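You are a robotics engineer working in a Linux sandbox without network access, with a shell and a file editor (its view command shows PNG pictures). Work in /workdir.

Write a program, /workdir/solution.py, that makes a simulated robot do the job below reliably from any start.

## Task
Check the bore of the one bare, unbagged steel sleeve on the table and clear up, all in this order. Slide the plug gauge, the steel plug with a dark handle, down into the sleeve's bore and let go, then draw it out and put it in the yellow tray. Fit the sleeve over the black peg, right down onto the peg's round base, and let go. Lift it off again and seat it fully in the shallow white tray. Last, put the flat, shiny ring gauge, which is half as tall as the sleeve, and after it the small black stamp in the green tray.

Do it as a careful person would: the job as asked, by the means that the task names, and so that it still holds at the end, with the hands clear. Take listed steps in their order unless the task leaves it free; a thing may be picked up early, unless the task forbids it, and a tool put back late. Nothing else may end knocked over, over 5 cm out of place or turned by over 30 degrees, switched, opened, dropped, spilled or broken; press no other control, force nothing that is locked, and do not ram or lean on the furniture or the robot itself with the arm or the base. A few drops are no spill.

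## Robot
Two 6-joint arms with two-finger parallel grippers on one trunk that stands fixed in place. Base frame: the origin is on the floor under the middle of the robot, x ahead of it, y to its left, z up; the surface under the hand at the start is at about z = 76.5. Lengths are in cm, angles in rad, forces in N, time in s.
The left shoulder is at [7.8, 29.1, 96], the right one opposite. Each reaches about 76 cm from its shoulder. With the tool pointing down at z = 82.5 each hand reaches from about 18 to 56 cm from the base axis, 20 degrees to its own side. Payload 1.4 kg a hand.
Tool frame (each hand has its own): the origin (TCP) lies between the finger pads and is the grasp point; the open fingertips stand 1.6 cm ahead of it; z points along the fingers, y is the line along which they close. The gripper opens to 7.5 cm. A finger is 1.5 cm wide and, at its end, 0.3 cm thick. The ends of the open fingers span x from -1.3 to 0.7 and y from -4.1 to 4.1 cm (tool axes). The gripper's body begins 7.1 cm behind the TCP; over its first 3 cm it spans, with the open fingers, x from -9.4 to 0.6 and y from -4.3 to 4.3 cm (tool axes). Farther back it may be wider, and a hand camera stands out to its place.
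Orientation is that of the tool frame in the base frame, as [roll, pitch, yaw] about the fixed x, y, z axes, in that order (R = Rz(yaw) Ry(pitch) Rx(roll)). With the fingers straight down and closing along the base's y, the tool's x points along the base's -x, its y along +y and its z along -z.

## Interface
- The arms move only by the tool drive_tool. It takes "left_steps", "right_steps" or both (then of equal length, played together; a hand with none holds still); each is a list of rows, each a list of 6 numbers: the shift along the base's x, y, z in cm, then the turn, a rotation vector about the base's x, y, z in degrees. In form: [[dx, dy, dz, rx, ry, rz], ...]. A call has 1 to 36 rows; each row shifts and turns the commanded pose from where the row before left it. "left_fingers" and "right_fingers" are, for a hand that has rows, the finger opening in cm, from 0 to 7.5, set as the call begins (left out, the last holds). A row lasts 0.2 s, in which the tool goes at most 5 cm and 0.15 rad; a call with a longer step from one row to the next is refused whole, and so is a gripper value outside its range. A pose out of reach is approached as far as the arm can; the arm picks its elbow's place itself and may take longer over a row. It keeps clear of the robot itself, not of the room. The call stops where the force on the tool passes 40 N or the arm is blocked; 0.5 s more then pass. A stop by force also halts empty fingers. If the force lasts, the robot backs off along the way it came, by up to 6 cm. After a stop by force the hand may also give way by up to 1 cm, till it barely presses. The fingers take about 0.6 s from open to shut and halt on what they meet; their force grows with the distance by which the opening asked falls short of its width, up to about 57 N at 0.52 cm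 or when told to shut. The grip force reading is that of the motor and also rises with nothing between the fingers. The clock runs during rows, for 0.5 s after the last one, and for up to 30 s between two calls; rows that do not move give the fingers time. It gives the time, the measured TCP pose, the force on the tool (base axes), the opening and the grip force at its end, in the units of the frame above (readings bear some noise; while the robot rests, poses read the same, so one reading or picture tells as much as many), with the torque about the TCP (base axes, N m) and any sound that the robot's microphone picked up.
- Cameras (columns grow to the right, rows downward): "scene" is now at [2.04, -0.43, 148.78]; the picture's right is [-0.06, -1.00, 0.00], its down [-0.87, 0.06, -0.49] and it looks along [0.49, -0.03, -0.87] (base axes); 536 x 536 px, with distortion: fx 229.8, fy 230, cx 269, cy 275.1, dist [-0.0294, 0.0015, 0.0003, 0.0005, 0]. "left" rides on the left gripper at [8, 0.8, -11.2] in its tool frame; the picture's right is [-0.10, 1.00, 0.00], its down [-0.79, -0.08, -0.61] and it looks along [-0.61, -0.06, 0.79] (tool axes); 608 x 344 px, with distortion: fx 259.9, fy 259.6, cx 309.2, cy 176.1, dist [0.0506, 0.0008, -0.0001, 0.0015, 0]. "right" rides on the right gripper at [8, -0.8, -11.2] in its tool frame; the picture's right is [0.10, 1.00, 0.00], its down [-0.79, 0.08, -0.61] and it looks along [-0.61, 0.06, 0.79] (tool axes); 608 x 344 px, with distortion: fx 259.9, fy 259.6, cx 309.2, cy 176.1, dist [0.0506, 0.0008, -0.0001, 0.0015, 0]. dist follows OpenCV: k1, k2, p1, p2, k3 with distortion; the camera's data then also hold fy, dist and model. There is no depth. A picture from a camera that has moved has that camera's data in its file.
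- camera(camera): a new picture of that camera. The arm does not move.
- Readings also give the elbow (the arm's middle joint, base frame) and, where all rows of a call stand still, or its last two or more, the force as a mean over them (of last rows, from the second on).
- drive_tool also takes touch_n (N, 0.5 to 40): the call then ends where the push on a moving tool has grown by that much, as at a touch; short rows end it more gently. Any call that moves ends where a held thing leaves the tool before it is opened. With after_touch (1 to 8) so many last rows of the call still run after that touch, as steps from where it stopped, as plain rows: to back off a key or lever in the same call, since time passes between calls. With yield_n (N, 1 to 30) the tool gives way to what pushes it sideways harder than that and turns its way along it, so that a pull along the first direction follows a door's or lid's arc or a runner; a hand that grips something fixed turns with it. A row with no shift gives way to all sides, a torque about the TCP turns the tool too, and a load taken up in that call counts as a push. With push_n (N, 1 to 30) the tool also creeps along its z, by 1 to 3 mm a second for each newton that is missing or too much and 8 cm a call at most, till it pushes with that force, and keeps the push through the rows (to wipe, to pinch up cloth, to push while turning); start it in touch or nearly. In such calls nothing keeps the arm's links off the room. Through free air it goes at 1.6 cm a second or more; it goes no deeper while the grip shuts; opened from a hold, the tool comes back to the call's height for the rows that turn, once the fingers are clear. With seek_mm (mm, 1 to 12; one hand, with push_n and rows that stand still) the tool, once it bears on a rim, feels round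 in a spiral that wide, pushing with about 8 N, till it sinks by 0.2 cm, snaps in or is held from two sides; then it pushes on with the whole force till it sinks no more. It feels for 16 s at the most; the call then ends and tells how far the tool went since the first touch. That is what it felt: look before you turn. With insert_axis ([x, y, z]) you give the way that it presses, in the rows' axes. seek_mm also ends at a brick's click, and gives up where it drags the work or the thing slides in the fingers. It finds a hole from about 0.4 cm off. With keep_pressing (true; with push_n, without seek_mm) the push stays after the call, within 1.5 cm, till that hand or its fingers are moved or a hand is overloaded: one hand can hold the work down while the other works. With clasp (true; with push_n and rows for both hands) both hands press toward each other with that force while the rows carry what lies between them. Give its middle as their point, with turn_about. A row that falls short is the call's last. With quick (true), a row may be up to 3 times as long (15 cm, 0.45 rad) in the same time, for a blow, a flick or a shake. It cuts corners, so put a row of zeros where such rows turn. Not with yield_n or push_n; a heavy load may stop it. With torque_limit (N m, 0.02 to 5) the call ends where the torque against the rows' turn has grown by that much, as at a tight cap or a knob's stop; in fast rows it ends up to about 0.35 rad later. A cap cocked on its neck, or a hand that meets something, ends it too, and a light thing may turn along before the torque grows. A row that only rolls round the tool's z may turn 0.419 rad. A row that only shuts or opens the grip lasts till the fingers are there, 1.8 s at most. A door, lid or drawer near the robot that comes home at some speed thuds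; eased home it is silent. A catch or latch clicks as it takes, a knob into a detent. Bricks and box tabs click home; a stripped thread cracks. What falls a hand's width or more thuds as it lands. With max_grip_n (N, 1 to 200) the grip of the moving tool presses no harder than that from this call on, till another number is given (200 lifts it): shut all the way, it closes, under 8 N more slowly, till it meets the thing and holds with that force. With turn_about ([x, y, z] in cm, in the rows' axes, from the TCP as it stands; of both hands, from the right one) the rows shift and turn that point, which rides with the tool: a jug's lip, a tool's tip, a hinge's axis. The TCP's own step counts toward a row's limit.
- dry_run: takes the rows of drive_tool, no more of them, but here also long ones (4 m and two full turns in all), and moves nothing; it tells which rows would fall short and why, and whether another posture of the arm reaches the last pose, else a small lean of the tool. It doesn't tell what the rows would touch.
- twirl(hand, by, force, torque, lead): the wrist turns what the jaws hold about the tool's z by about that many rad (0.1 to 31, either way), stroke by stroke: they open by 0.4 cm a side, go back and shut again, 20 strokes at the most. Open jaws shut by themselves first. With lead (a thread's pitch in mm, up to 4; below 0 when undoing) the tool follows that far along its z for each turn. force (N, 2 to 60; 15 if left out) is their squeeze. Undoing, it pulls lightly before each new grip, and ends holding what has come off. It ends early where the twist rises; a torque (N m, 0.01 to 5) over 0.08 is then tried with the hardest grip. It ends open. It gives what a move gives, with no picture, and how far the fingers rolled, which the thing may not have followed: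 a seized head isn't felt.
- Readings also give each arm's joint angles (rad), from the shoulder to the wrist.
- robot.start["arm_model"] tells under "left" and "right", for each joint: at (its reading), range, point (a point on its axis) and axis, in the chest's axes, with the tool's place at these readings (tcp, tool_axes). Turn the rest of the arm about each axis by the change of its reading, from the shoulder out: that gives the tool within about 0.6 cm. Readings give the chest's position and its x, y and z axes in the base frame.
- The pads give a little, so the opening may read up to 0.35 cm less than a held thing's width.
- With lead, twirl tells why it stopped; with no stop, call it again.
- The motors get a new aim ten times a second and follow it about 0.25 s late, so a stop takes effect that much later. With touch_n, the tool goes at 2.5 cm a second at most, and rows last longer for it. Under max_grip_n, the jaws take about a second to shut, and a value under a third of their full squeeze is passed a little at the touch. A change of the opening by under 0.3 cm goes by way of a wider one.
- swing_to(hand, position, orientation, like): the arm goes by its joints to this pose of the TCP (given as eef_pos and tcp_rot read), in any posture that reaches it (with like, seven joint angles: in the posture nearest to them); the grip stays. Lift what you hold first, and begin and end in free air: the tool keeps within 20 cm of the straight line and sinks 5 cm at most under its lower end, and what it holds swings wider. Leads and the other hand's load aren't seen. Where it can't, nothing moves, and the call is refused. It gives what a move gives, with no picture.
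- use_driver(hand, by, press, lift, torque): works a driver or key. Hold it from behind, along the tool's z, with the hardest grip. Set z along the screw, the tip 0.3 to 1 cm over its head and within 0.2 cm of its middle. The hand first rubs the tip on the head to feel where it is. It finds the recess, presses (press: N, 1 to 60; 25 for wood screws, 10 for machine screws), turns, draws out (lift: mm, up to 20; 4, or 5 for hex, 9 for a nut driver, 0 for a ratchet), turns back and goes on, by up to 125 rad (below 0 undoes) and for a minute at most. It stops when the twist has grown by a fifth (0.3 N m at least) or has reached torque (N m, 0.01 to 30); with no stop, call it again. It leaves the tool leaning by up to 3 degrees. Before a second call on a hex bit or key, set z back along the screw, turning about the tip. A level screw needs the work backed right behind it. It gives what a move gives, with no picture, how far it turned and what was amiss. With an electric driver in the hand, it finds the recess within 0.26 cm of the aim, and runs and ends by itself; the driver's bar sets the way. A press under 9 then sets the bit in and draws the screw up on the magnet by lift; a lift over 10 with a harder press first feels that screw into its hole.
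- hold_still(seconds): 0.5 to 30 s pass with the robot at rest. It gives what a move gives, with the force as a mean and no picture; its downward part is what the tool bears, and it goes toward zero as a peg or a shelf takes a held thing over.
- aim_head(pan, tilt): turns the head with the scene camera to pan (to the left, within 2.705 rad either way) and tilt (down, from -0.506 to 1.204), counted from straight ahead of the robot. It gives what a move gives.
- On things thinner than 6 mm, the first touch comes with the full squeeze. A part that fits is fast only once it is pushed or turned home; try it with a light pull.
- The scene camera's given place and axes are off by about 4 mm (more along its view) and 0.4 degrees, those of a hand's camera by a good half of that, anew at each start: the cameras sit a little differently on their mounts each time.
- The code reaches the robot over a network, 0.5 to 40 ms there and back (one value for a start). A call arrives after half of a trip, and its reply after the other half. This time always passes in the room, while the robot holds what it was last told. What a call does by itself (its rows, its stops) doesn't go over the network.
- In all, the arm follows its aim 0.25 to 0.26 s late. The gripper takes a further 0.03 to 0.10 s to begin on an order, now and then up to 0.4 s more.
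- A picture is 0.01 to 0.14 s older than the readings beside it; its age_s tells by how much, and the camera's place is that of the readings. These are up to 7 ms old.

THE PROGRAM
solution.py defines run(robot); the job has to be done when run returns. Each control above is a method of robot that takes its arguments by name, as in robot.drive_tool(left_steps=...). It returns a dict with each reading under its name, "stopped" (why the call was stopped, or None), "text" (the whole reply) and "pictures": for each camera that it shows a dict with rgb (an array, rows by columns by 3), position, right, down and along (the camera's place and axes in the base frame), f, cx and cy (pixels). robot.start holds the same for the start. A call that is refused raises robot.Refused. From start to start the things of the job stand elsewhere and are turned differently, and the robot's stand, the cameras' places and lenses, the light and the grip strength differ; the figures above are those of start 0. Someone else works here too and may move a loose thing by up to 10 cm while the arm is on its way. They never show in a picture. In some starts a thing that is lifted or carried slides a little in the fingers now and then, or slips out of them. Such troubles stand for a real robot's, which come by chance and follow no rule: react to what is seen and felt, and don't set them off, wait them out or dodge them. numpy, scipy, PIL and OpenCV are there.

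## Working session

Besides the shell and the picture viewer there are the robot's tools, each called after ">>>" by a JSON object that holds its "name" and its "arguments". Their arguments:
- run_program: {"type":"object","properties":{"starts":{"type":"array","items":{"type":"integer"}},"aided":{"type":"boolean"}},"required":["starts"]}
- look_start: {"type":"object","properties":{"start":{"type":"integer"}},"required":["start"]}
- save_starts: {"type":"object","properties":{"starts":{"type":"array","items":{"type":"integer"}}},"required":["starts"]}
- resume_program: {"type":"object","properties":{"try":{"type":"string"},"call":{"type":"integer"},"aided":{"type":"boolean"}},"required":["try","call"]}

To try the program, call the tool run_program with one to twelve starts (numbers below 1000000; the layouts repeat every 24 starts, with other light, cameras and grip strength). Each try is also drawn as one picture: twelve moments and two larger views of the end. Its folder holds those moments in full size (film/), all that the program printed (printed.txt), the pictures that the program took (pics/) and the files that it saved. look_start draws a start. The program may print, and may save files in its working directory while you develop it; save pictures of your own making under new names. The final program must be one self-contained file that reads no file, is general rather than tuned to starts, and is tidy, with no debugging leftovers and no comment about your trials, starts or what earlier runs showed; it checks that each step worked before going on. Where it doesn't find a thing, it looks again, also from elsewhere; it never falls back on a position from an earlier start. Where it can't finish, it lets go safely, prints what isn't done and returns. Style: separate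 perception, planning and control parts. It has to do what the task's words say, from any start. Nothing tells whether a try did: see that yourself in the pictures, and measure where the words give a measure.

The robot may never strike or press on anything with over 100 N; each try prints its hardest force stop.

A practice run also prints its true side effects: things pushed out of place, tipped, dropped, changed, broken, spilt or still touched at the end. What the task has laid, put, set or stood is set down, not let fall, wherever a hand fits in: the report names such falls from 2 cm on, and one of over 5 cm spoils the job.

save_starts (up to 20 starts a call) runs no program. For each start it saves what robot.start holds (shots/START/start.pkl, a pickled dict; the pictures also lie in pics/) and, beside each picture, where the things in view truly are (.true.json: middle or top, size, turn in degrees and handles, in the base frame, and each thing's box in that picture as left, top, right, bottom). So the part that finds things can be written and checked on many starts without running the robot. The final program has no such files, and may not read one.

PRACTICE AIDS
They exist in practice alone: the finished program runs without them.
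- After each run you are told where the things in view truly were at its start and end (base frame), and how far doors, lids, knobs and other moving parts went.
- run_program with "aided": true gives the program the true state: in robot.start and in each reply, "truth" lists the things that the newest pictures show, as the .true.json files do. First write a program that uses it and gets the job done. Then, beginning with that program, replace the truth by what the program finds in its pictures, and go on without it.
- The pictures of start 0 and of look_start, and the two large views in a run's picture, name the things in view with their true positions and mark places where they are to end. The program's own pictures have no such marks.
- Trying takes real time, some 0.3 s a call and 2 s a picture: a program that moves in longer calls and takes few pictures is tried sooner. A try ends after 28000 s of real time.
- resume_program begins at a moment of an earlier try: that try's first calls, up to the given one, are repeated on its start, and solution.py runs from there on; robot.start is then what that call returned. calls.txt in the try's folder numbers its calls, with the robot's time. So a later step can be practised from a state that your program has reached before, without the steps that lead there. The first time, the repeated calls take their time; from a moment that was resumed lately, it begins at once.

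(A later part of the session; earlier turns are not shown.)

```bash
cd /workdir; sed -n 260,500p src/c_world.py
```

```text
    def support(self, view, names, state):
        """How well the picture bears out the standing things taken together; not a number if none is in sight."""
        marks = [self.score(view, name, state) for name in self.marks(names)]
        scores, shares = np.array([mark for mark in marks if mark[1] > 0.25] or [(np.nan, 1.0)]).T
        return scores @ shares / shares.sum()

    def lock_afresh(self, view, names, state):
        """Search again with more doubt about the arm, and keep that doubt if it helps."""
        cov = self.estimate.cov.copy()
        self.estimate.loosen((view.source, "offsets"), np.full(6, 1.5 * DEG))
        for name in self.marks(names):
            self.estimate.loosen(name, self.play(name, 0.3))
        other = self.lock_on(view, names)
        note("RELOCK", self.support(view, names, other), self.support(view, names, state))
        if self.support(view, names, other) > SEEN + 0.08:
            return other
        self.estimate.cov = cov
        return state

    def slides(self, view, name, state):
        """States that fit the picture best with a held thing slid down or swung in the fingers."""
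        tool, anchor, slot = self.tool(view.source, state), self.things[name].anchor, self.estimate.slots[name]
        slid = pose(np.outer(SLIDES, -tool[2, :3])) @ inverse(tool) @ self.place(name, state)
        blur, choices = 3 * view.blur_at(tool[:3, 3]), []
        for swing in SWINGS:
            helds = pose(axes=spin(np.array([0, 1.0, 0]), swing)) @ slid
            helds = helds[SHAPES[name].gap(apply(inverse(helds), PADS)).min(1) < 0]
            if len(helds):
                states = np.tile(state, (len(helds), 1))
                states[:, slot] = twist_between(anchor, helds)
                contour = self.contour(view, name, states[len(helds) // 3])
                scores = contour.agreement(view, view.project(apply(tool @ helds, contour.points)), blur)
                choices.append((scores.max() - 0.1 * abs(swing), states[scores.argmax()]))
        near = self.play(name, 1.0) * np.r_[0.3, 0.6, np.full(6, 0.6)][:, None]
        best = sorted(choices, key=lambda choice: -choice[0])[:4]
        return [self.nudge(view, name, other, near.T @ near) for other in [state] + [other for _, other in best]]

    def shifts(self, view, name, state):
        """The state that fits the picture best with a standing thing shifted a little."""
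        contour, states = self.contour(view, name, state), np.tile(state, (len(SHIFTS), 1))
        states[:, self.estimate.slots[name]] += SHIFTS
        places = self.place(name, states)
        scores = contour.agreement(view, view.project(apply(places, contour.points)), view.blur_at(places[0, :3, 3]))
        return [self.refine(view, name, states[scores.argmax()], 0.1)]

    def follow(self, view, name, state):
        """Take a thing at the fingers to have slid or shifted only if the picture clearly says so."""
        (score, share), held = self.score(view, name, state), self.things[name].host in HANDS
        if not held and (share < 0.3 or SHAPES[name].floor or apart(self.place(name), self.tool(view.source)) > 10):
            return state
        others = (self.slides if held else self.shifts)(view, name, state)
        scores, shares = np.array([self.score(view, name, other) for other in others]).T
        scores *= np.sqrt(np.minimum(shares / max(share, 0.1), 1))
        if max(scores) < (1.15 * max(score, 0.1) + 0.05 if held else max(score, SEEN) + 0.05):
            return state
        best = others[np.argmax(scores)]
        note("FOLLOW", name, score, max(scores), self.part(name, best - state))
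        self.estimate.loosen(name, self.play(name, 1.0 if held else 0.5 * np.linalg.norm(self.part(name, best - state))))
        return best

    def fit(self, view, names, state):
        """Update the estimate from the edges of things, and of the empty fingers."""
        hand = view.source
        for reach in (3, 2, 2) if hand in HANDS else (1.5, 1.5):
            probes = self.estimate.probes(state)
            back = inverse(self.camera(view, probes))
            tracks = [(self.contour(view, name, state), self.place(name, probes), 1.0 if SHAPES[name].floor else 0.5, reach)
                      for name in names]
            if hand in HANDS and not self.load(hand):
                for side, solids in FINGERS.items():
                    places = self.tool(hand, probes) @ pose([0, side * self.opening[hand] / 2, 0])
                    contour = contour_of(view, solids, (), places[0])
                    tracks.append((contour.only(contour.points[:, 2] > -0.9), places, 1.0, reach ** 2 - 1))
            rows = []
            for contour, places, noise, far in tracks:
                if len(contour) >= 6:
                    pixels = view.pixels(apply(back @ places, contour.points))
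                    miss, trust = contour.nearest_edges(view, pixels[0], far)
                    weight = trust / (1 + (2.5 * miss / far) ** 2)
                    weight *= min(1.0, 16 / max(weight.sum(), 1)) / noise ** 2
                    rows.append((((pixels[1:] - pixels[0]) * contour.normals).sum(-1).T / Estimate.STEP, miss, weight))
            if not rows:
                return
            state, cov = self.estimate.updated(state, *map(np.concatenate, zip(*rows)))
        self.estimate.mean, self.estimate.cov = state, cov
        view.camera = self.camera(view)

    def observe(self, source, picture):
        """Take in a picture. Returns its view and the names of the things that it bears out."""
        view, travel = View(source, picture), 0.0
        if source == "scene":
            view.arms = [solid for hand in HANDS for solid in self.chains[hand].solids(self.joints(hand))]
        else:
            self.reading[source] = view.given @ inverse(self.mounts[source])
            travel = np.abs(self.joints(source) - self.looked_from[source]).sum()
            self.estimate.fade((source, "slack"), SLACK, np.exp(-0.03 - travel))
            self.estimate.loosen((source, "offsets"), np.full(6, 0.08 * DEG * np.sqrt(travel)))
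            self.looked_from[source] = self.joints(source)
        names = self.marks(self.things) if source == "scene" else \
            [name for name, thing in self.things.items() if thing.host not in HANDS or thing.host == source]
        for name in names:
            self.estimate.loosen(name, self.play(name, 0.03))
        state, seen = self.lock_on(view, names), []
        if source in HANDS and self.support(view, names, state) < SEEN:
            state = self.lock_afresh(view, names, state)
        for name in names if source in HANDS else ():
            state = self.follow(view, name, state)
        for name in names:
            thing, (score, share) = self.things[name], self.score(view, name, state)
            enough = SEEN_AFAR if source == "scene" or thing.host == source else SEEN
            if share > 0.18 and score > enough + 0.12 * thing.missing:
                seen.append(name)
                thing.missing = False
            else:
                state[self.estimate.slots[name]] = self.part(name, None)
                thing.missing |= share > 0.5 and score < 0.55 * enough and thing.host not in HANDS
        self.fit(view, seen, state)
        return view, seen

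    # Finding things.

    def distance(self, spots):
        """How far spots on the table are from the nearer arm's foot."""
        return np.min([np.linalg.norm(spots - chain.foot[:2], axis=1) for chain in self.chains.values()], axis=0)

    def bound(self, view):
        """Note the strip that the work lies in: from the table's edge to the last tray. Stock stands behind it."""
        places = np.array([self.place(name)[:2, 3] for name in self.things])
        self.inward, edge = front_edge(view, self.blockers(view, None), places)
        self.front, self.back = edge - 2, max((places @ self.inward).max() + 2, edge + 30)

    def free_spots(self, view, name, step, near, crowded=False):
        """Places in the strip, within reach and in sight; unless they may be crowded, where no other thing stands."""
        spots = table_spots(step).reshape(-1, 2)
        spots = spots[self.distance(spots) < 72 if near is None else np.linalg.norm(spots - near[:2, 3], axis=1) < 14]
        spots = spots[(spots @ self.inward > self.front) & (spots @ self.inward < self.back + 10 * (name in FIXTURES))]
        points = on_table(spots, 0.5)
        free = view.shows(points, [(PLATE, np.eye(4))])
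        for other, thing in self.things.items():
            if other != name and not thing.missing and thing.host is None and not crowded:
                local, shape = apply(inverse(self.place(other)), points), SHAPES[other]
                free &= shape.gap(local) > 0.7 * SHAPES[name].half[1]
                if SHAPES[name].floor:
                    free &= (np.abs(local[:, :2]) > shape.half).any(1)
        return spots[free]

    def resting(self, name, place):
        """What a thing found at a pose on the table rests on, and its pose there."""
        for other, thing in self.things.items():
            shape, local = SHAPES[other], (inverse(self.place(other)) @ place)[:2, 3]
            if shape.floor and not SHAPES[name].floor and not thing.missing and (np.abs(local) < shape.half).all():
                return other, raised(place, shape.floor)
        return None, place

    def doubt(self, view, name):
        """A close look has not borne a thing out: if it should have, note that it is not there."""
        if self.score(view, name, None)[1] > 0.4:
            self.things[name].missing = True
            if self.things[name].host is None:
                self.doubted.append((name, self.place(name)))

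    def trust(self, name, place):
        """Less than 1 for a place out of easy reach; nothing where a close look has shown that a thing is not."""
        if any(other == name and apart(place, empty) < 2.0 for other, empty in self.doubted):
            return 0.0
        return 1 - (0 if SHAPES[name].floor else 0.35) * np.clip((self.distance(place[None, :2, 3])[0] - 55) / 12, 0, 1)

    def guesses(self, view, name, near):
        """Where a thing may be by a coarse scan of a picture, as host, pose and doubt.

        From close by, one that has fallen is also tried leaning, lying and on top of others.
        """
        shape, blockers, fallen = SHAPES[name], self.blockers(view, name), name in self.fallen and view.source in HANDS
        step = 1.0 if shape.floor else 0.5
        places = scan(view, shape, np.eye(4), self.free_spots(view, name, step, near), step, blockers)
        guesses = [(*self.resting(name, place), 0.7 * step) for place in places]
        host, seat = FITS.get(name, (None, 0))
        if name in self.things and host in self.marks(self.things):
            guesses.append((host, raised(self.place(host), seat), 0.03))
        for rest in shape.falls if fallen else ():
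            places = scan(view, shape, rest, self.free_spots(view, name, 1.0, near, crowded=True), 1.0, blockers)
            guesses += [(*self.resting(name, place), 0.8) for place in places]
        return guesses

    def gaps(self, points, ignore):
        """How far points are from the robot's base plate and from the standing things not ignored."""
        out = PLATE.gap(points)
        for name, thing in self.things.items():
            if name not in ignore and thing.host not in HANDS:
                out = np.minimum(out, SHAPES[name].gap(apply(inverse(self.place(name)), points)))
        return out

    def oddness(self, name, place):
        """By about how far a fallen thing would sink into the table or into others, or hang in the air."""
        shape = SHAPES[name]
        points = apply(place, np.concatenate([solid.points for solid in shape.solids]))
        low = points[:, 2].min() - TABLE
        sunk = -min(low, self.gaps(points, [name, *FITS.get(name, ())]).min())
        lying = shape.toppled(place) and lean_of(place) > 80 * DEG
        afloat = min(self.gaps(points, [name]).min(), low if lying else np.inf)
        return np.clip(max(sunk - 0.3, afloat - 0.6), 0, 3)

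    def weigh(self, view, name, host, place, shift):
        """Refine a guess. Returns how well the picture bears it out, and the guess as refined."""
        self.put(name, place, 0.0, host)
        state, askew = self.estimate.mean, self.things[name].askew
        for size in (shift, 0.6 * shift, 0.3 * shift) if askew else [shift]:
            state = self.refine(view, name, state, size)
        (score, share), place = self.score(view, name, state), self.place(name, state)
        score *= min(1.0, share + (0.15 if host is None else 0.45))
        score *= self.trust(name, place) if view.eye[2] > TABLE + 35 else 1
        if askew:
            score -= ASKEW + 0.25 * self.oddness(name, place)
        return score, place, 1.0 if askew else 4 * shift, host

    def search(self, view, name, near=None):
        """Look for a thing all over a picture, or near a pose; note its place if it is there."""
        before = (self.place(name), 0.3, self.things[name].host) if name in self.things else None
        view.camera = self.camera(view)
        finds = [self.weigh(view, name, *guess) for guess in self.guesses(view, name, near)]
        note("finds", name, [(round(float(f[0]), 2), f[1][:3, 3].round(1).tolist(), round(lean_of(f[1]) / DEG)) for f in sorted(finds, key=lambda f: -f[0])[:3]]); self.finds = finds
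        score, *found = max(finds, key=lambda find: find[0], default=(0.0,))
        if score > (FOUND[name] if view.source == "scene" else FOUND_CLOSE):
            self.put(name, *found)
            self.fit(view, [name], self.estimate.mean)
            return True
        if before:
            self.put(name, *before)
            self.things[name].missing = True
        else:
            self.things.pop(name, None)
        return False
```

```bash
cd /workdir; cat src/d_plan.py; cat src/e_control.py
```

```text
# ======================================================================================
# Planning
# ======================================================================================

GRIP_HEIGHT = {"plug": 6.4, "sleeve": 2.3, "ring": 1.95, "stamp": 4.6}
WEIGHT = {"plug": 4.2, "sleeve": 4.2, "ring": 3.1, "stamp": 0.5}
PITCHES = np.arange(-15, 56, 5) * DEG
HEADINGS = np.arange(-180, 180, 7.5) * DEG
TILTS = np.array([0, 3, -3, 6, -6, 10, -10]) * DEG
HANGING = 15 * DEG
BERTH = 2.7
CRUISE = 4.5


@dataclass
class Goal:
    """Where a thing is to stand: at one of some spots in a host's axes, or with no host on the table.

    For a close fit, entry is the height over the seat at which the parts begin to meet.
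    """
    host: str
    spots: np.ndarray
    seat: float = 0.0
    entry: float = None

    @property
    def depth(self):
        return SHAPES[self.host].height - self.seat if self.host else 1.0


def fit_for(name, entry):
    host, seat = FITS[name]
    return Goal(host, np.zeros((1, 2)), seat, entry)


def spots_in(tray, along):
    return Goal(tray, np.outer(along, [1, 0]), SHAPES[tray].floor)


def spots_between(places):
    """Spots on the lines between places on the table, which therefore lie on it too."""
    shares = np.array([0, 0.3, 0.5])[:, None, None, None]
    spots = ((1 - shares) * places[:, None] + shares * places[None]).reshape(-1, 2)
    return Goal(None, spots[np.unique(np.round(spots / 5), axis=0, return_index=True)[1]])


def is_at(world, name, goal):
    """Whether a thing rests flat on or in its goal."""
    place = inverse(world.place(goal.host)) @ world.place(name) @ inverse(SHAPES[name].rest(world.place(name)))
    room = 0.3 if goal.entry else SHAPES[goal.host].half - SHAPES[name].half[1]
    return (not world.things[name].missing and (np.abs(place[:2, 3]) < room).all()
            and abs(place[2, 3] - goal.seat) < 0.5 and lean_of(place) < 8 * DEG)


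@dataclass
class Pick:
    """A grasp: the tool's pose in the thing's axes, and the width between the fingers."""
    hand: str
    grip: np.ndarray
    width: float

    @property
    def opening(self):
        return min(self.width + 3.0, OPEN)


def hand_axes(heading, pitch):
    """Fingers down, leaning by pitch toward the heading, and closing across it."""
    return spin(UP, heading) @ spin(np.array([0, -1.0, 0]), pitch) @ np.diag([-1.0, 1, -1])


def hand_points(opening):
    """Points on the hand in tool axes, and the extra berth that each one needs."""
    points, berths = [], []
    for solid, place in hand_solids(np.eye(4), opening):
        bulky = solid in (PALM, LENS)
        own = np.r_[solid.corners, solid.points[::1 if bulky else 4]]
        points.append(apply(place, own))
        berths.append(np.full(len(own), 0.5 * bulky))
    return np.concatenate(points), np.concatenate(berths)


def penalty(value, limit, least, enough):
    """Nothing where there is enough, 1 at the least, steeply more from there on, and endless past the limit."""
    cost = np.clip((enough - value) / (enough - least), 0, 1) ** 2 + 4 * np.clip((least - value) / (least - limit), 0, 1)
    return np.where(value < limit, np.inf, cost)


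def posture_costs(world, hand, name, stations, opening):
    """How awkward each series of tool poses is; stations has the shape (series, poses, 4, 4)."""
    joints, spare = world.joints_for(hand, stations)
    costs = (penalty(world.chains[hand].room(joints).min(1), 0.03, 0.06, 0.2)
             + 1.5 * penalty(spare.min(1), 0.3, 0.45, 4.0)
             + 0.6 * (joints[:, 0, 4] - np.pi / 2) ** 2 + 0.1 * joints[:, 0, 5] ** 2)
    able = np.isfinite(costs)
    points, berths = hand_points(opening)
    points = apply(stations[able], points)
    free = np.minimum(world.gaps(points, [name]), points[..., 2] - TABLE + 2 * (berths == 0)) - berths
    costs[able] += 2 * penalty(free.min((1, 2), initial=np.inf), -0.3, 0.15, 2.0)
    return costs


def approach_of(grasp):
    """From where the hand looks at a thing that it is about to grasp, and where it lines up."""
    return raised(grasp @ pose([0, 0, -7.0]), 2.0), raised(grasp, 3.3)


def arrival_of(goal, tool):
    """Where the hand hovers over the host of what it carries."""
    return raised(tool, goal.depth + BERTH)


def grasps_of(name, place, pitch):
    """Tool poses that grasp a thing across its axis with the fingers leaning by pitch, and the widths there."""
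    shape, height = SHAPES[name], GRIP_HEIGHT[name]
    if shape.toppled(place):
        axes = hand_axes(np.arctan2(place[1, 2], place[0, 2]) + np.array([0, np.pi]), pitch)
        height = shape.height - 2.0
    else:
        axes = place[:3, :3] @ hand_axes(HEADINGS if shape.round else np.arange(4) * np.pi / 2, pitch)
    grasps = pose(apply(place, height * UP[None]) + 0.3 * axes[:, :, 0], axes)
    part = shape.parts[-1].max(0)
    widths = 2 * np.where(np.abs(axes[:, :, 1] @ place[:3, 1]) > 0.7, part[1], part[0])
    lowest = apply(grasps, FINGER_TIP)[..., 2].min(1) - np.abs(axes[:, 2, 1]) * OPEN / 2
    grasps = raised(grasps, np.maximum(apply(place, shape.hull)[:, 2].min() + 0.15 - lowest, 0))
    finger = apply(inverse(place) @ grasps @ pose(np.outer(widths / 2 + 0.3, [0, 1, 0])), FINGERS[1][1].points)
    clear = shape.gap(finger).min(1) > 0.1
    return grasps[clear], widths[clear]


def swings(name, place):
    """Whether a thing lies so that its weight will swing it upright in a light grip."""
    return SHAPES[name].round and SHAPES[name].toppled(place)


def carried(name, place, grasp):
    """The pose of a thing about a grasp once it is lifted."""
    if not swings(name, place):
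        return place
    swing = twist_between(place, uprighted(place))[3:] * (1 - HANGING / lean_of(place))
    return pose(grasp[:3, 3], turn(swing)) @ pose(-grasp[:3, 3]) @ place


def pinched(held):
    """A thing's pose in tool axes once the pads have centred it and laid it flat between them."""
    axis = held[:3, 2]
    flat = turn(np.cross(axis, unit(axis * [1, 0, 1]))) @ held[:3, :3]
    return pose(held[:3, 3] * [1, 0, 1], flat)


def seat_costs(world, hand, name, grip, goal, seats, opening):
    """How awkward it is to set a gripped thing down at each of some poses in its host's axes."""
    places, shape = world.place(goal.host) @ seats, SHAPES[name]
    tools = places @ grip
    stations = np.stack([tools, arrival_of(goal, tools), *approach_of(tools)], 1)
    costs = posture_costs(world, hand, name, stations, opening) + lean_of(seats @ inverse(shape.rest(places[0]))) / (2 * DEG)
    if not goal.entry:
        hull = apply(places, shape.hull)
        costs += penalty(world.gaps(hull, [name]).min(1), 0.15, 0.3, 1.6)
        costs += penalty(world.gaps(hull, [name, goal.host]).min(1), 0.15, 0.3, 1.3 * shape.height)
    if goal.host is None:
        costs += 0.03 * apart(seats, world.place(name))
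    return costs


def best_seat(world, hand, name, grip, goal, opening, tilts=(0.0,)):
    """The cheapest pose of a gripped thing in its host's axes, with its cost.

    Outside a close fit the thing may come down on its edge, tilted about the line between the pads.
    """
    best, shape = (np.inf, None), SHAPES[name]
    rest = shape.rest(world.place(name))[:3, :3]
    for tilt in [0.0] if goal.entry else tilts:
        if abs(tilt) / (2 * DEG) < best[0]:
            tilted = shape.rested(rest @ spin(grip[:3, 1], tilt))
            seats = np.concatenate([pose([*spot, goal.seat], spin(UP, HEADINGS)) @ tilted for spot in goal.spots])
            costs = seat_costs(world, hand, name, grip, goal, seats, opening)
            best = min(best, (costs.min(), seats[costs.argmin()]), key=lambda choice: choice[0])
    return best


def plan_pick(world, name, goal, hands=HANDS):
    """The hand and grasp that serve best both where a thing stands or lies and where it is to go."""
    place, choices = world.place(name), []
    for hand in hands:
        for pitch in PITCHES:
            grasps, widths = grasps_of(name, place, pitch)
            for width in np.unique(widths):
                pick, fitting = Pick(hand, None, width), grasps[widths == width]
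                stations = np.stack([fitting, *approach_of(fitting), raised(fitting, 6.0)], 1)
                costs = posture_costs(world, hand, name, stations, pick.opening)
                if np.isfinite(costs.min()):
                    grasp = fitting[costs.argmin()]
                    pick.grip, held = inverse(place) @ grasp, inverse(carried(name, place, grasp)) @ grasp
                    cost = costs.min() + best_seat(world, hand, name, held, goal, pick.opening)[0]
                    choices.append((cost + 2 * (pitch - 10 * DEG) ** 2 + 0.05 * width, pick))
    cost, pick = min(choices, key=lambda choice: choice[0], default=(np.inf, None))
    if not np.isfinite(cost):
        raise Trouble(f"no hand can take the {name} to the {goal.host or 'table'}")
    note("cost", cost)
    return pick


def plan_route(world, hand, goal):
    """Joint readings for a way to a tool pose: up, across as low as is safe, and down."""
    chain, load = world.chains[hand], world.load(hand)
    points, berths = hand_points(world.opening[hand])
    ends = np.stack([world.tool(hand), goal])
    if load:
        hull = apply(inverse(ends[0]) @ world.place(load), SHAPES[load].hull)
        points, berths = np.r_[points, hull], np.r_[berths, np.zeros(len(hull))]
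    for margin in (BERTH - 0.3, 1.2):
        for level in np.arange(ends[:, 2, 3].min(), 108, 0.7):
            tops = chain.within(world.joints_for(hand, raised(ends, np.maximum(level - ends[:, 2, 3], 0)))[0])
            swept = apply(world.tool(hand, joints=np.linspace(*tops, 40)), points)
            if (world.gaps(swept, []) - berths).min() > margin and swept[..., 2].min() > TABLE + CRUISE:
                return tops
    raise Trouble("there is no free way for the hand")


def vantage(world, hand, place, squint):
    """A pose from which the hand looks down on a place, turned by squint from the arm's line; None if there is none."""
    away = place[:2, 3] - world.chains[hand].foot[:2]
    axes = hand_axes(np.arctan2(away[1], away[0]) + squint, PITCHES)
    tools = pose(on_table(place[:2, 3]) + axes @ [4.0, 0, -17.0], axes)
    costs = posture_costs(world, hand, None, tools[:, None], OPEN) + 2 * PITCHES ** 2
    return tools[costs.argmin()] if np.isfinite(costs.min()) else None


def standby(world, hand, swing, squint):
    """A high pose over the bench, swung outward from straight ahead, with the hand turned on by squint."""
    side = 1 if hand == "left" else -1
    place = world.chains[hand].foot[:2] + (27 if squint else 24) * spin(UP, side * swing)[:2, 0]
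    return pose([*place, 103], hand_axes(side * (swing + squint), 0 if squint else 17 * DEG))


# ======================================================================================
# Control
# ======================================================================================

STIFFNESS = np.array([80, 80, 80, 10, 10, 10]) * 100.0
FRICTION = np.array([2.0, 11.0, 7.5, 4.2, 4.5, 3.2]) * 1e-3
SCATTER, CREEP = 2.5e-3, 1.5e-3
BLOCKED = spread_of(1.5, 0.045)


class Stopped(Trouble):
    """A move ended before its time."""


class Arm:
    """Moves one hand.

    Its soft joints trail their aim by a bias, by their friction and by the weight that the hand
    bears. These are estimated as it goes, and the aim leads the joints by as much.
    """

    def __init__(self, robot, world, hand):
        self.robot, self.world, self.hand, self.chain = robot, world, hand, world.chains[hand]
        self.aim, self.lag = world.joints(hand), Estimate()
        self.lag.fade("bias", np.full(6, SCATTER))
        self.lag.set("friction", FRICTION, 0.35 * FRICTION)
        self.bear(0.0)

    @property
    def tool(self):
        return self.world.tool(self.hand)

    @property
    def opening(self):
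        return self.world.opening[self.hand]

    @property
    def load(self):
        return self.world.load(self.hand)

    @property
    def release_width(self):
        return min(self.opening + 3.0, OPEN)

    def held(self):
        """The pose of the load in tool axes; without one, that of the tool."""
        return inverse(self.tool) @ self.world.place(self.load) if self.load else np.eye(4)

    def bear(self, weight):
        """From the next move on carry so many newtons; below zero, press down with them."""
        self.lag.set("weight", [weight], np.array([0.15 * abs(weight)]))

    def lag_terms(self, joints, sense):
        """The matrix that turns bias, friction and weight into each joint's lag."""
        probes = joints + Estimate.STEP * np.eye(7, 6, -1)
        heights = (self.world.tool(self.hand, joints=probes) @ self.held() @ pose(1.5 * UP))[:, 2, 3]
        return np.c_[np.eye(6), np.diag(sense), (heights[1:] - heights[0]) / Estimate.STEP / STIFFNESS]

    def aim_for(self, joints, sense):
        return joints + self.lag_terms(joints, sense) @ self.lag.mean

    def learn(self, before, sense):
        """Refine the lag from where a free move has come to rest."""
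        after = self.world.joints(self.hand)
        travel = min(np.abs(after - before).sum(), 1.0)
        self.lag.loosen("bias", np.full(6, 0.3e-3 + 1.5e-3 * np.sqrt(travel)))
        self.lag.loosen("friction", 0.2 * FRICTION * np.sqrt(travel))
        rub = self.aim - self.aim_for(after, np.zeros(6))
        slid = (sense != 0) & (np.abs(after - before) > CREEP)
        telling = slid | (np.abs(rub) > self.lag.mean[self.lag.slots["friction"]])
        terms = self.lag_terms(after, np.where(slid, sense, np.sign(rub)))
        miss = self.aim - after - terms @ self.lag.mean
        if (np.abs(twist_between(*self.chain.tool_at(np.array([after, after + telling * miss])))) > BLOCKED).any():
            note("blocked", 1e3 * miss)
            self.send(self.aim_for(after, np.zeros(6))[None])
            raise Stopped("the hand has met something")
        weight = telling / (SCATTER ** 2 + (0.2 * miss) ** 2)
        self.lag.mean, self.lag.cov = self.lag.updated(self.lag.mean, terms, miss, weight)

    def drive(self, rows, **options):
        for first in range(0, len(rows), 36):
            reply = self.robot.drive_tool(**{f"{self.hand}_steps": rows[first:first + 36].tolist()}, **options)
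            self.world.read(reply)
            if reply["stopped"]:
                self.aim = self.world.joints(self.hand)
            elif "out of reach" in reply["text"]:
                self.aim = self.aim_for(self.world.joints(self.hand), np.zeros(6))
            load = self.load
            if load and (self.opening < 1.0 or "left the tool" in (reply["stopped"] or "")):
                self.world.lose(load)
                self.bear(0.0)
                raise Stopped(f"the {load} has slipped out of the fingers")
            if reply["stopped"] or "out of reach" in reply["text"]:
                raise Stopped(reply["stopped"] or "a pose was out of reach")

    def send(self, aims):
        tools = self.chain.tool_at(np.r_[self.aim[None], aims])
        rows = twist_between(tools[:-1], tools[1:]) / [1, 1, 1, DEG, DEG, DEG]
        split = int(np.ceil(max(np.linalg.norm(rows[:, :3], axis=1).max() / 4.8,
                                np.linalg.norm(rows[:, 3:], axis=1).max() / 8.3, 1)))
        self.aim = aims[-1]
        self.drive(np.r_[np.repeat(rows / split, split, axis=0), np.zeros((1, 6))])

    def run(self, path, pace, touching=False):
        """Lead the joints' readings through a path, at a pace in cm a row, easing in and out."""
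        before = self.world.joints(self.hand)
        path = np.r_[before[None], path]
        steps = twist_between(self.chain.tool_at(path[:-1]), self.chain.tool_at(path[1:]))
        spans = np.maximum(np.linalg.norm(steps[:, :3], axis=1) / pace, np.linalg.norm(steps[:, 3:], axis=1) / 0.09)
        marks = np.r_[0, np.cumsum(spans + 1e-6)]
        count = int(np.ceil(marks[-1])) + 2 * (marks[-1] > 3)
        speeds = np.minimum(np.minimum(np.arange(1, count + 1), np.arange(count, 0, -1)), 3)
        times = marks[-1] * np.cumsum(speeds) / speeds.sum()
        aims, last, sense = [], before, np.zeros(6)
        for joints in np.stack([np.interp(times, marks, column) for column in path.T], 1):
            moving = np.abs(joints - last) > CREEP
            sense, last = np.where(moving, np.sign(joints - last), sense), np.where(moving, joints, last)
            aims.append(self.aim_for(joints, sense))
        self.send(np.array(aims))
        if not touching:
            self.learn(before, sense)

    def trace(self, tools, pace, touching=False):
        """Go through a series of true tool poses."""
        joints, spare = self.world.joints_for(self.hand, tools)
        if spare.min() < 0 or self.chain.room(joints[-1]) < 0:
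            raise Trouble("a pose is out of reach")
        self.run(joints, pace, touching)

    def glide(self, goal, pace, touching=False):
        """Go straight to a true tool pose."""
        self.trace(nudged(self.tool, np.linspace(0, 1, 9)[1:, None] * twist_between(self.tool, goal)), pace, touching)

    def nearest(self, goal):
        """A tool pose as near to a goal as the joints allow."""
        joints = self.world.joints_for(self.hand, goal)[0]
        return self.world.tool(self.hand, joints=self.chain.within(joints))

    def miss(self, goal):
        """How far the fingers, or the foot of what they hold, are from where a goal puts them."""
        shift = (goal @ self.held() - self.tool @ self.held())[:3, 3]
        return max(np.linalg.norm(shift * [1, 1, 0.6]), 8 * np.linalg.norm(twist_between(self.tool, goal)[3:]))

    def reach(self, goal, pace, tolerance):
        """Go straight to a pose and correct until the readings agree with it."""
        for _ in range(4):
            if self.miss(goal) < tolerance:
                break
            self.glide(goal, pace)

    def travel(self, goal):
        """Go to a pose over whatever is in the way."""
        start, end = plan_route(self.world, self.hand, goal)
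        self.reach(self.world.tool(self.hand, joints=start), 2.0, 0.5)
        self.run(np.linspace(self.world.joints(self.hand), end, 20)[1:], 2.2 if self.load else 3.5)
        self.reach(goal, 1.5, 0.6)

    def press(self, force):
        """Stay where the hand is and press straight down with so many newtons."""
        self.bear(-force)
        self.send(np.linspace(self.aim, self.aim_for(self.world.joints(self.hand), np.zeros(6)), 4)[1:])

    def wiggle(self, middle, sway, rise=0.0):
        """Rock and twist the load about its own axis round a tool pose, rising meanwhile."""
        phase = np.linspace(0, 1, 25)[1:]
        size = sway * np.minimum(1, 4 * np.minimum(phase, 1 - phase))[:, None]
        swings = size * np.c_[np.cos(4 * np.pi * phase), np.sin(4 * np.pi * phase), 3 * np.sin(6 * np.pi * phase)]
        pivot = self.held() @ pose(UP)
        tools = nudged(middle @ pivot, np.c_[np.outer(rise * phase, UP), swings]) @ inverse(pivot)
        joints = self.world.joints_for(self.hand, tools)[0]
        senses = np.clip(np.diff(np.r_[self.world.joints(self.hand)[None], joints], axis=0) / (2 * CREEP), -1, 1)
        self.send(np.array([self.aim_for(*row) for row in zip(joints, senses)]))

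    def draw(self, rise):
        """Pull the load straight up out of a close fit, rocking it where it sticks."""
        start = self.tool
        self.bear(WEIGHT[self.load])
        for height in np.linspace(0, rise, int(np.ceil(rise / 1.6)) + 1)[1:]:
            self.glide(self.nearest(raised(start, height)), 0.4, touching=True)
            for sway in (0.7, 1.5, 2.5, None):
                risen = self.tool[2, 3] - start[2, 3]
                note("draw", height, risen)
                if risen > height - 0.65:
                    break
                if sway is None:
                    raise Stopped(f"the {self.load} sticks")
                self.wiggle(raised(start, risen), sway * DEG, height - risen)

    def withdraw(self):
        """Open the hand and, if it is low, back off to where it has a view of what is under it."""
        if self.opening < OPEN - 0.3:
            self.fingers(self.release_width if self.opening > 1.0 else OPEN)
        if self.tool[2, 3] < TABLE + 11:
            look, above = approach_of(self.tool)
            self.reach(self.nearest(above), 0.8, 0.5)
            self.reach(self.nearest(look), 1.5, 1.0)

    def fingers(self, opening, force=200):
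        self.drive(np.zeros((2, 6)), max_grip_n=force, **{f"{self.hand}_fingers": float(opening)})
```

```bash
cd /workdir; cat src/f_job.py; cat src/z_dev.py
```

```text
# ======================================================================================
# Control: looking and handling by sight
# ======================================================================================

LOOKOUTS = np.array([(65, 0), (110, -90), (55, -90), (0, -90), (-25, 0), (25, 0), (40, 90), (110, 0)]) * DEG
LIGHT_GRIP = 5


class Scout:
    """Takes pictures, and moves the hands out of the way or to where they see more."""

    def __init__(self, robot, world, arms):
        self.robot, self.world, self.arms = robot, world, arms

    def look(self, source):
        return self.world.observe(source, self.robot.camera(camera=source)["pictures"][source])

    def lacking(self, names):
        return [name for name in names if name not in self.world.things or self.world.things[name].missing]

    def park(self, hands=HANDS, lookout=LOOKOUTS[0]):
        for hand in hands:
            arm, goal = self.arms[hand], standby(self.world, hand, *lookout)
            if not arm.load and arm.miss(goal) > 3:
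                arm.travel(goal)

    def seek(self, source, names):
        """Take a picture and search it for those of some things whose places are not known."""
        view, _ = self.look(source)
        for name in self.lacking(names):
            self.world.search(view, name)

    def survey(self, names):
        """Find things with the scene camera, failing that with the arms elsewhere, and with their cameras."""
        for count, lookout in enumerate(LOOKOUTS):
            self.park(lookout=lookout)
            for source in ("scene", *HANDS) if count else ["scene"]:
                self.seek(source, names)
                if not self.lacking(names):
                    return

    def find(self, names):
        """Know where things are. If one is nowhere, doubt what was taken for known, and look farther."""
        world = self.world
        self.seek("scene", SHAPES)
        if self.lacking(names):
            self.survey(names)
        if self.lacking(names):
            world.doubted, world.back = [], np.inf
            for name, thing in world.things.items():
                thing.missing |= name not in FIXTURES and thing.host is None
            self.survey(dict.fromkeys([*names, *world.things]))
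        if self.lacking(names):
            raise Unfound(f"cannot find the {' and the '.join(self.lacking(names))}")

    def hunt(self, hand, name):
        """Look for a missing thing with a hand's camera, from several sides of where it was."""
        for squint in np.array([0, 85, -85]) * DEG:
            goal = vantage(self.world, hand, self.world.place(name), squint)
            if self.lacking([name]) and goal is not None:
                self.arms[hand].travel(goal)
                self.seek(hand, [name])

    def sight(self, hand, name):
        """Make sure with a hand's camera where a thing is; look round for it if it is not there."""
        world, before = self.world, self.world.place(name)
        view, seen = self.look(hand)
        if name not in seen:
            world.doubt(view, name)
            afar, seen = self.look("scene")
            if name not in seen and not any(world.search(picture, name, near=before) for picture in (view, afar)):
                raise Lost(f"the {name} is not where it was")
        if apart(before, world.place(name)) > 2.0:
            raise Trouble(f"the {name} has been moved")

    def glance(self, hand, name=None):
        """Refine the estimate from close by; a thing must not have gone meanwhile."""
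        self.look(hand)
        if name and self.world.things[name].missing:
            raise Trouble(f"the {name} has been moved")


class Handler:
    """Picks things up and sets them down with one arm. While it sets one down, it keeps its goal and seat."""

    def __init__(self, arm, scout):
        self.arm, self.scout, self.world, self.hand = arm, scout, arm.world, arm.hand
        self.goal = self.seat = None

    # Picking up.

    def approach(self, name, pick):
        """Go to where the hand has a good view of a thing that it is to grasp."""
        self.arm.travel(approach_of(self.world.place(name) @ pick.grip)[0])
        self.scout.sight(self.hand, name)

    def grasp(self, name, goal):
        arm, world = self.arm, self.world
        pick = plan_pick(world, name, goal, [self.hand])
        tolerance = 0.12 if pick.opening - pick.width < 2 else 0.2
        if abs(arm.opening - pick.opening) > 0.3:
            arm.fingers(pick.opening)
        if arm.miss(approach_of(world.place(name) @ pick.grip)[0]) > 2.5:
            self.approach(name, pick)
        for _ in range(3):
            arm.reach(approach_of(world.place(name) @ pick.grip)[1], 1.5, tolerance)
            self.scout.glance(self.hand, name)
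            if arm.miss(approach_of(world.place(name) @ pick.grip)[1]) < 2 * tolerance:
                break
        arm.reach(world.place(name) @ pick.grip, 0.7, tolerance)
        self.scout.glance(self.hand, name)
        arm.reach(world.place(name) @ pick.grip, 0.7, 1.5 * tolerance)
        held = pinched(inverse(arm.tool) @ world.place(name))
        arm.fingers(0.0)
        if not -0.45 < arm.opening - pick.width < 0.8:
            raise Trouble(f"the fingers did not close on the {name}")
        world.put(name, arm.tool @ held, 0.08, self.hand)

    def swing_up(self):
        """Raise a toppled load about its foot in a light grip, till it hangs."""
        arm, name, start = self.arm, self.arm.load, self.arm.tool
        place = self.world.place(name)
        hanging = inverse(start) @ carried(name, place, start)
        swing = np.linspace(0, 1, 9)[1:, None] * twist_between(place, uprighted(place))[3:]
        foot = place[:3, 3] - UP * (place[2, 3] - apply(place, SHAPES[name].hull)[:, 2].min())
        path = pose(foot + turn(swing) @ (start[:3, 3] - foot), start[:3, :3])
        arm.fingers(0.0, LIGHT_GRIP)
        arm.trace(np.r_[path, raised(path[-1:], 2.0)], 0.5, touching=True)
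        arm.fingers(0.0)
        self.world.put(name, arm.tool @ hanging, 0.3, self.hand)

    def lift(self, host):
        """Lift what the hand has grasped clear of its host."""
        arm, start = self.arm, self.arm.tool
        arm.bear(WEIGHT[arm.load])
        if swings(arm.load, self.world.place(arm.load)):
            self.swing_up()
            start = raised(arm.tool, -2.0)
        elif host and not SHAPES[host].floor:
            arm.draw(SHAPES[host].height - 1.0)
        else:
            arm.glide(raised(start, 1.2), 0.4)
        arm.glide(raised(start, 5.7), 0.7)
        note("lift", twist_between(start, arm.tool), arm.lag.mean[-1:])
        self.scout.glance(self.hand)

    # Setting down.

    def over_seat(self, height=0.0, aside=np.zeros(3)):
        """The tool pose that holds the load so high over its seat."""
        return pose(height * UP + aside) @ self.world.place(self.goal.host) @ self.seat @ inverse(self.arm.held())

    @property
    def height(self):
        """How high the load is over its seat."""
        return (inverse(self.world.place(self.goal.host)) @ self.world.place(self.arm.load) - self.seat)[2, 3]

    def carry(self):
        """Choose a seat and bring the load over it."""
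        arm, goal, name = self.arm, self.goal, self.arm.load
        for _ in range(3):
            cost, self.seat = best_seat(self.world, self.hand, name, inverse(arm.held()), goal, arm.release_width, TILTS)
            if not np.isfinite(cost):
                raise Lost(f"the {name} cannot be set down as it is held")
            note("seat", cost, self.seat[:3, 3], lean_of(self.seat) / DEG)
            arm.travel(arrival_of(goal, self.over_seat()))
            (self.scout.sight if goal.host else self.scout.glance)(self.hand, goal.host)
            grip = inverse(arm.held())
            if seat_costs(self.world, self.hand, name, grip, goal, self.seat[None], arm.release_width)[0] < cost + 1:
                break

    def align(self, height, tolerance, aside=np.zeros(3)):
        for _ in range(3):
            self.arm.reach(self.over_seat(height, aside), 0.6, tolerance)
            self.scout.glance(self.hand, self.goal.host)
            if self.arm.miss(self.over_seat(height, aside)) < 1.6 * tolerance:
                break

    def lower(self):
        """Lower the load onto a floor."""
        self.align(self.goal.depth + 0.8, 0.25)
        self.align(1.0, 0.25)
        for _ in range(3):
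            self.arm.glide(self.over_seat(-0.25), 0.3, touching=True)
            note("down", self.height, twist_between(self.arm.tool, self.over_seat()))
            if self.height < 0.35:
                break
            self.scout.glance(self.hand)

    def enter(self):
        """Start the load into a close fit: on the rim it is rocked, then lifted and lined up anew."""
        arm, goal = self.arm, self.goal
        if goal.depth > goal.entry + 0.5:
            self.align(goal.depth + 0.7, 0.15)
        for attempt in range(6):
            aside = 0.2 * (attempt > 0) * spin(UP, 2.4 * (attempt - 1)) @ unit(arm.tool[:3, 0] * [1, 1, 0])
            arm.bear(WEIGHT[arm.load])
            self.align(goal.entry + 0.55, 0.12, aside)
            arm.glide(self.over_seat(goal.entry - 0.9, aside), 0.25, touching=True)
            note("enter", self.height, twist_between(arm.tool, self.over_seat()))
            if self.height > goal.entry - 0.4:
                arm.bear(0.0)
                arm.wiggle(self.over_seat(self.height, aside), 2.5 * DEG, -0.2)
                note("rock", self.height, twist_between(arm.tool, self.over_seat()))
            if self.height < goal.entry - 0.4:
                return
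        raise Trouble(f"the {arm.load} does not go into the fit")

    def fit(self):
        """Slide the load home, rocking it where it sticks. Its host is loose and follows it."""
        arm, host = self.arm, self.goal.host
        self.enter()
        self.world.centre(host, arm.load)
        for sway in (0.0, 1.0, 1.0, 1.5, 1.5, 2.2, 3.0):
            if sway:
                arm.bear(-2.0 * sway)
                arm.wiggle(self.over_seat(self.height), sway * DEG, -min(self.height, 0.6))
            else:
                arm.glide(self.over_seat(-0.2), 0.3, touching=True)
            note("wiggle", self.height, twist_between(arm.tool, self.over_seat()))
            self.world.centre(host, arm.load)
            if self.height < 0.3:
                break
            self.scout.glance(self.hand)

    def let_go(self, resting, host):
        """Open the hand on a thing that rests on its host, and back away."""
        self.arm.press(0.0)
        self.world.put(self.arm.load, resting, 0.2, host)
        self.arm.withdraw()

    def set_down(self, goal):
        world, name, self.goal = self.world, self.arm.load, goal
        self.carry()
        (self.fit if goal.entry else self.lower)()
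        self.arm.press(3.0)
        self.scout.glance(self.hand)
        note("seated", self.height)
        if self.height > 0.4:
            raise Trouble(f"the {name} does not go right down")
        resting = world.place(goal.host) @ self.seat if goal.entry else world.grounded(name, goal.seat)
        self.let_go(resting, goal.host)
        if goal.entry:
            world.put(name, resting, 0.03, goal.host)
            world.estimate.loosen(goal.host, world.play(goal.host, 0.25))
        self.scout.sight(self.hand, name)

    # After a trouble.

    def back_off(self, name):
        """Get the hand into free air, and learn what has become of a thing."""
        arm, world = self.arm, self.world
        if arm.load:
            if world.place(arm.load)[2, 3] < TABLE + 6:
                arm.draw(TABLE + 6.5 - world.place(arm.load)[2, 3])
            self.scout.glance(self.hand)
        elif arm.tool[2, 3] < TABLE + 24:
            arm.withdraw()
            if name in world.things:
                self.scout.hunt(self.hand, name)

    def set_down_below(self):
        arm = self.arm
        with suppress(Trouble):
            arm.glide(arm.nearest(raised(arm.tool, TABLE - self.world.place(arm.load)[2, 3])), 0.3, touching=True)
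        if arm.load:
            self.let_go(self.world.place(arm.load), None)


# ======================================================================================
# The job
# ======================================================================================

ALONG = np.arange(-4.5, 4.6, 1.5)
STEPS = [
    ("slide the plug gauge into the sleeve", "plug", fit_for("plug", entry=2.2)),
    ("put the plug gauge in the yellow tray", "plug", spots_in("yellow tray", ALONG)),
    ("fit the sleeve over the peg", "sleeve", fit_for("sleeve", entry=4.6)),
    ("seat the sleeve in the white tray", "sleeve", spots_in("white tray", 0.9 * ALONG)),
    ("put the ring gauge in the green tray", "ring", spots_in("green tray", [-4, -3.2, 3.2, 4])),
    ("put the stamp in the green tray", "stamp", spots_in("green tray", ALONG)),
]
ATTEMPTS = 8


class Job:
    def __init__(self, robot):
        self.robot, self.world = robot, World(robot.start)
        arms = {hand: Arm(robot, self.world, hand) for hand in HANDS}
        self.scout = Scout(robot, self.world, arms)
        self.handlers = {hand: Handler(arm, self.scout) for hand, arm in arms.items()}
        self.aside, self.done = None, 0

    def holder(self):
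        return next((handler for handler in self.handlers.values() if handler.arm.load), None)

    def approach(self, name, goal):
        """Bring the best hand to a thing, with the other one out of the way."""
        pick = plan_pick(self.world, name, goal)
        self.scout.park([hand for hand in HANDS if hand != pick.hand])
        self.handlers[pick.hand].approach(name, pick)
        return self.handlers[pick.hand]

    def transfer(self, name, goal):
        if not self.holder():
            self.scout.find([goal.host, name])
            handler = self.approach(name, goal)
            host = self.world.things[name].host
            handler.grasp(name, goal)
            handler.lift(host)
        self.holder().set_down(goal)
        if not is_at(self.world, name, goal):
            raise Trouble(f"the {name} has not stayed in its place")

    def recover(self, name, regrasp):
        for handler in self.handlers.values():
            handler.back_off(name)
        if regrasp and self.holder():
            self.holder().set_down(self.aside)

    def attempt(self, words, name, goal):
        """Do one step, trying again after troubles; returns whether it is done."""
        trouble = None
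        for count in range(ATTEMPTS):
            try:
                if trouble:
                    self.recover(name, regrasp=isinstance(trouble, Lost) or count % 3 == 0)
                self.transfer(name, goal)
                return True
            except Trouble as error:
                trouble = error
                print(f"Trying to {words}: {trouble}.")
                if isinstance(trouble, Unfound):
                    break
        return False

    def holds(self, name, goal, seen):
        """Whether a thing is still where it was put, as seen from afar or else from close by."""
        if name not in seen:
            with suppress(Trouble):
                self.approach(name, goal)
        return is_at(self.world, name, goal)

    def first_undone(self):
        """The number of the first step whose result has not held."""
        self.scout.park()
        _, seen = self.scout.look("scene")
        return next((k for k, (_, name, goal) in enumerate(STEPS)
                     if not goal.entry and not self.holds(name, goal, seen)), len(STEPS))

    def work(self):
        """Do the steps in order, and do them again from the first one whose result has not held."""
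        self.scout.survey(FIXTURES)
        if not self.world.things:
            raise Unfound("cannot find the trays and the peg")
        self.world.bound(self.scout.look("scene")[0])
        self.scout.survey(SHAPES)
        self.aside = spots_between(np.array([self.world.place(name)[:2, 3] for name in self.world.things]))
        for _ in range(3):
            while self.done < len(STEPS):
                if not self.attempt(*STEPS[self.done]):
                    return
                self.done += 1
            self.done = self.first_undone()
            if self.done == len(STEPS):
                return

    def clear(self, handler):
        """Empty a hand, on a free spot or else straight below, and take it out of the way."""
        with suppress(Trouble, self.robot.Refused):
            if handler.arm.load:
                self.recover(handler.arm.load, regrasp=True)
        with suppress(Trouble, self.robot.Refused):
            if handler.arm.load:
                handler.set_down_below()
            if handler.arm.tool[2, 3] < TABLE + 11:
                handler.arm.withdraw()
            self.scout.park([handler.hand])

    def run(self):
        try:
            self.work()
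        except (Trouble, self.robot.Refused) as trouble:
            print(f"Cannot go on: {trouble}.")
        for handler in self.handlers.values():
            self.clear(handler)
        for words, _, _ in STEPS[self.done:]:
            print(f"Not done: {words}.")


def run(robot):
    Job(robot).run()


# ---- development hooks (not part of the final program) ----
import pickle as _pk, time as _time, os as _os, copy as _copy, traceback as _tb
np.set_printoptions(suppress=True, linewidth=220, precision=2)
_LOG = []
_NAMES = {'bare steel sleeve': 'sleeve', 'plug gauge': 'plug', 'black bore gauge peg': 'peg', '30 mm ring gauge': 'ring', 'pre-inked inspection stamp': 'stamp', 'yellow sample tray': 'yellow tray', 'green bore-ok tray': 'green tray', 'white to-measure tray': 'white tray'}
_S = {'n': 0, 'truth': {}, 'calls': 0, 'f': None}
def note(*a):
    if _S['f']:
        _S['f'].write('[%d] ' % _S['calls'] + ' '.join('%.2f' % x if isinstance(x, float) else str(x) for x in a) + '\n'); _S['f'].flush()
class _Robot:
    def __init__(s, r): s._r = r; s.start = r.start; s.Refused = r.Refused
    def __getattr__(s, name):
        f = getattr(s._r, name)
        def g(**k):
            o = f(**k); _S['calls'] += 1
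            if 'truth' in o and name == 'camera': _S['truth'] = {_NAMES[t['name']]: t for t in o['truth'] if t['name'] in _NAMES and 'centre' in t}
            if name != 'camera':
                _LOG.append((_S['calls'], name, k, {a: b for a, b in o.items() if a not in ('pictures', 'truth')}))
                extra = [l for l in o['text'].split('\n') if not l.startswith(('clock', 'left_', 'right_', 'chest', 'head pan', 'left joints allow', 'right joints allow'))]
                if o.get('stopped') or extra: note('  !', name, o.get('stopped'), extra)
                for h in HANDS:
                    if h + '_fingers' in k: note('  fingers', h, k[h + '_fingers'], '->', o[h + '_opening'], o[h + '_gripper_force'], 't', o['clock'])
            return o
        return g
def _hook():
    ob = World.observe
    def observe(w, source, picture):
        _S['n'] += 1; _os.makedirs('looks', exist_ok=True)
        p = dict(picture); p['rgb'] = cv2.imencode('.png', picture['rgb'])[1]
        _pk.dump((dict(vars(w), things={k: vars(t) for k, t in w.things.items()}, estimate=vars(w.estimate), chains={k: vars(c) for k, c in w.chains.items()}), source, p, _S['truth']), open('looks/%03d.pkl' % _S['n'], 'wb'))
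        before = w.tool(source) if source in HANDS else None
        v, seen = ob(w, source, picture); txt = []
        for n in w.things:
            sc, sh = w.score(v, n, None)
            if sh > .25:
                e = ''
                if n in _S['truth'] and n in ('plug', 'sleeve', 'ring', 'stamp', 'peg'):
                    t = _S['truth'][n]; c = apply(w.place(n), np.array([[0, 0, {'plug': 5.5, 'sleeve': 1.75, 'ring': .9, 'stamp': 3.4, 'peg': 2.9}[n]]]))[0]
                    e = '[%.1f %.1f %.1f' % tuple(c - t['centre']) + (' t%s/%.0f]' % (t['tilt'], lean_of(w.place(n)) / DEG) if t['tilt'] or w.things[n].host in HANDS else ']')
                txt.append('%s%s %.2f/%.1f%s' % (n[:3], '' if n in seen else '?', sc, sh, e))
        tw = twist_between(before, w.tool(source)) if before is not None else np.zeros(6)
        note('look', _S['n'], source, 'd%.2f/%.1f' % (np.linalg.norm(tw[:3]), np.linalg.norm(tw[3:]) / DEG), ' '.join(txt))
        return v, seen
    World.observe = observe
    se = World.search
    def search(w, view, name, near=None):
        r = se(w, view, name, near); note('search', name, near is not None, r); return r
    World.search = search
    re_ = Arm.reach
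    def reach(a, goal, pace, tol):
        c = _S['calls']; m0 = a.miss(goal); re_(a, goal, pace, tol)
        if _S['calls'] > c and tol < .3: note('  reach %.2f->%.2f (tol %.2f) in %d' % (m0, a.miss(goal), tol, _S['calls'] - c))
    Arm.reach = reach
    pp = plan_pick
    def pp2(world, name, goal, hands=HANDS):
        p = pp(world, name, goal, hands); T = world.place(name) @ p.grip
        note('plan', name, goal.host, p.hand, 'pitch %.0f' % (180 - lean_of(T) / DEG), 'heading %.0f' % (np.arctan2(-T[0, 1], T[1, 1]) / DEG), 'w', float(p.width)); return p
    globals()['plan_pick'] = pp2
_run = run
def run(robot):
    _S['f'] = open('dev.txt', 'w'); _hook(); t0 = _time.time()
    pr = print
    globals()['print'] = lambda *a: (pr(*a), note('PRINT', *a))
    try: _run(_Robot(robot))
    except Exception: note(_tb.format_exc()); pr(_tb.format_exc()[-600:])
    finally:
        note('end', _time.time() - t0, _time.process_time()); _pk.dump(_LOG, open('moves.pkl', 'wb'))
```

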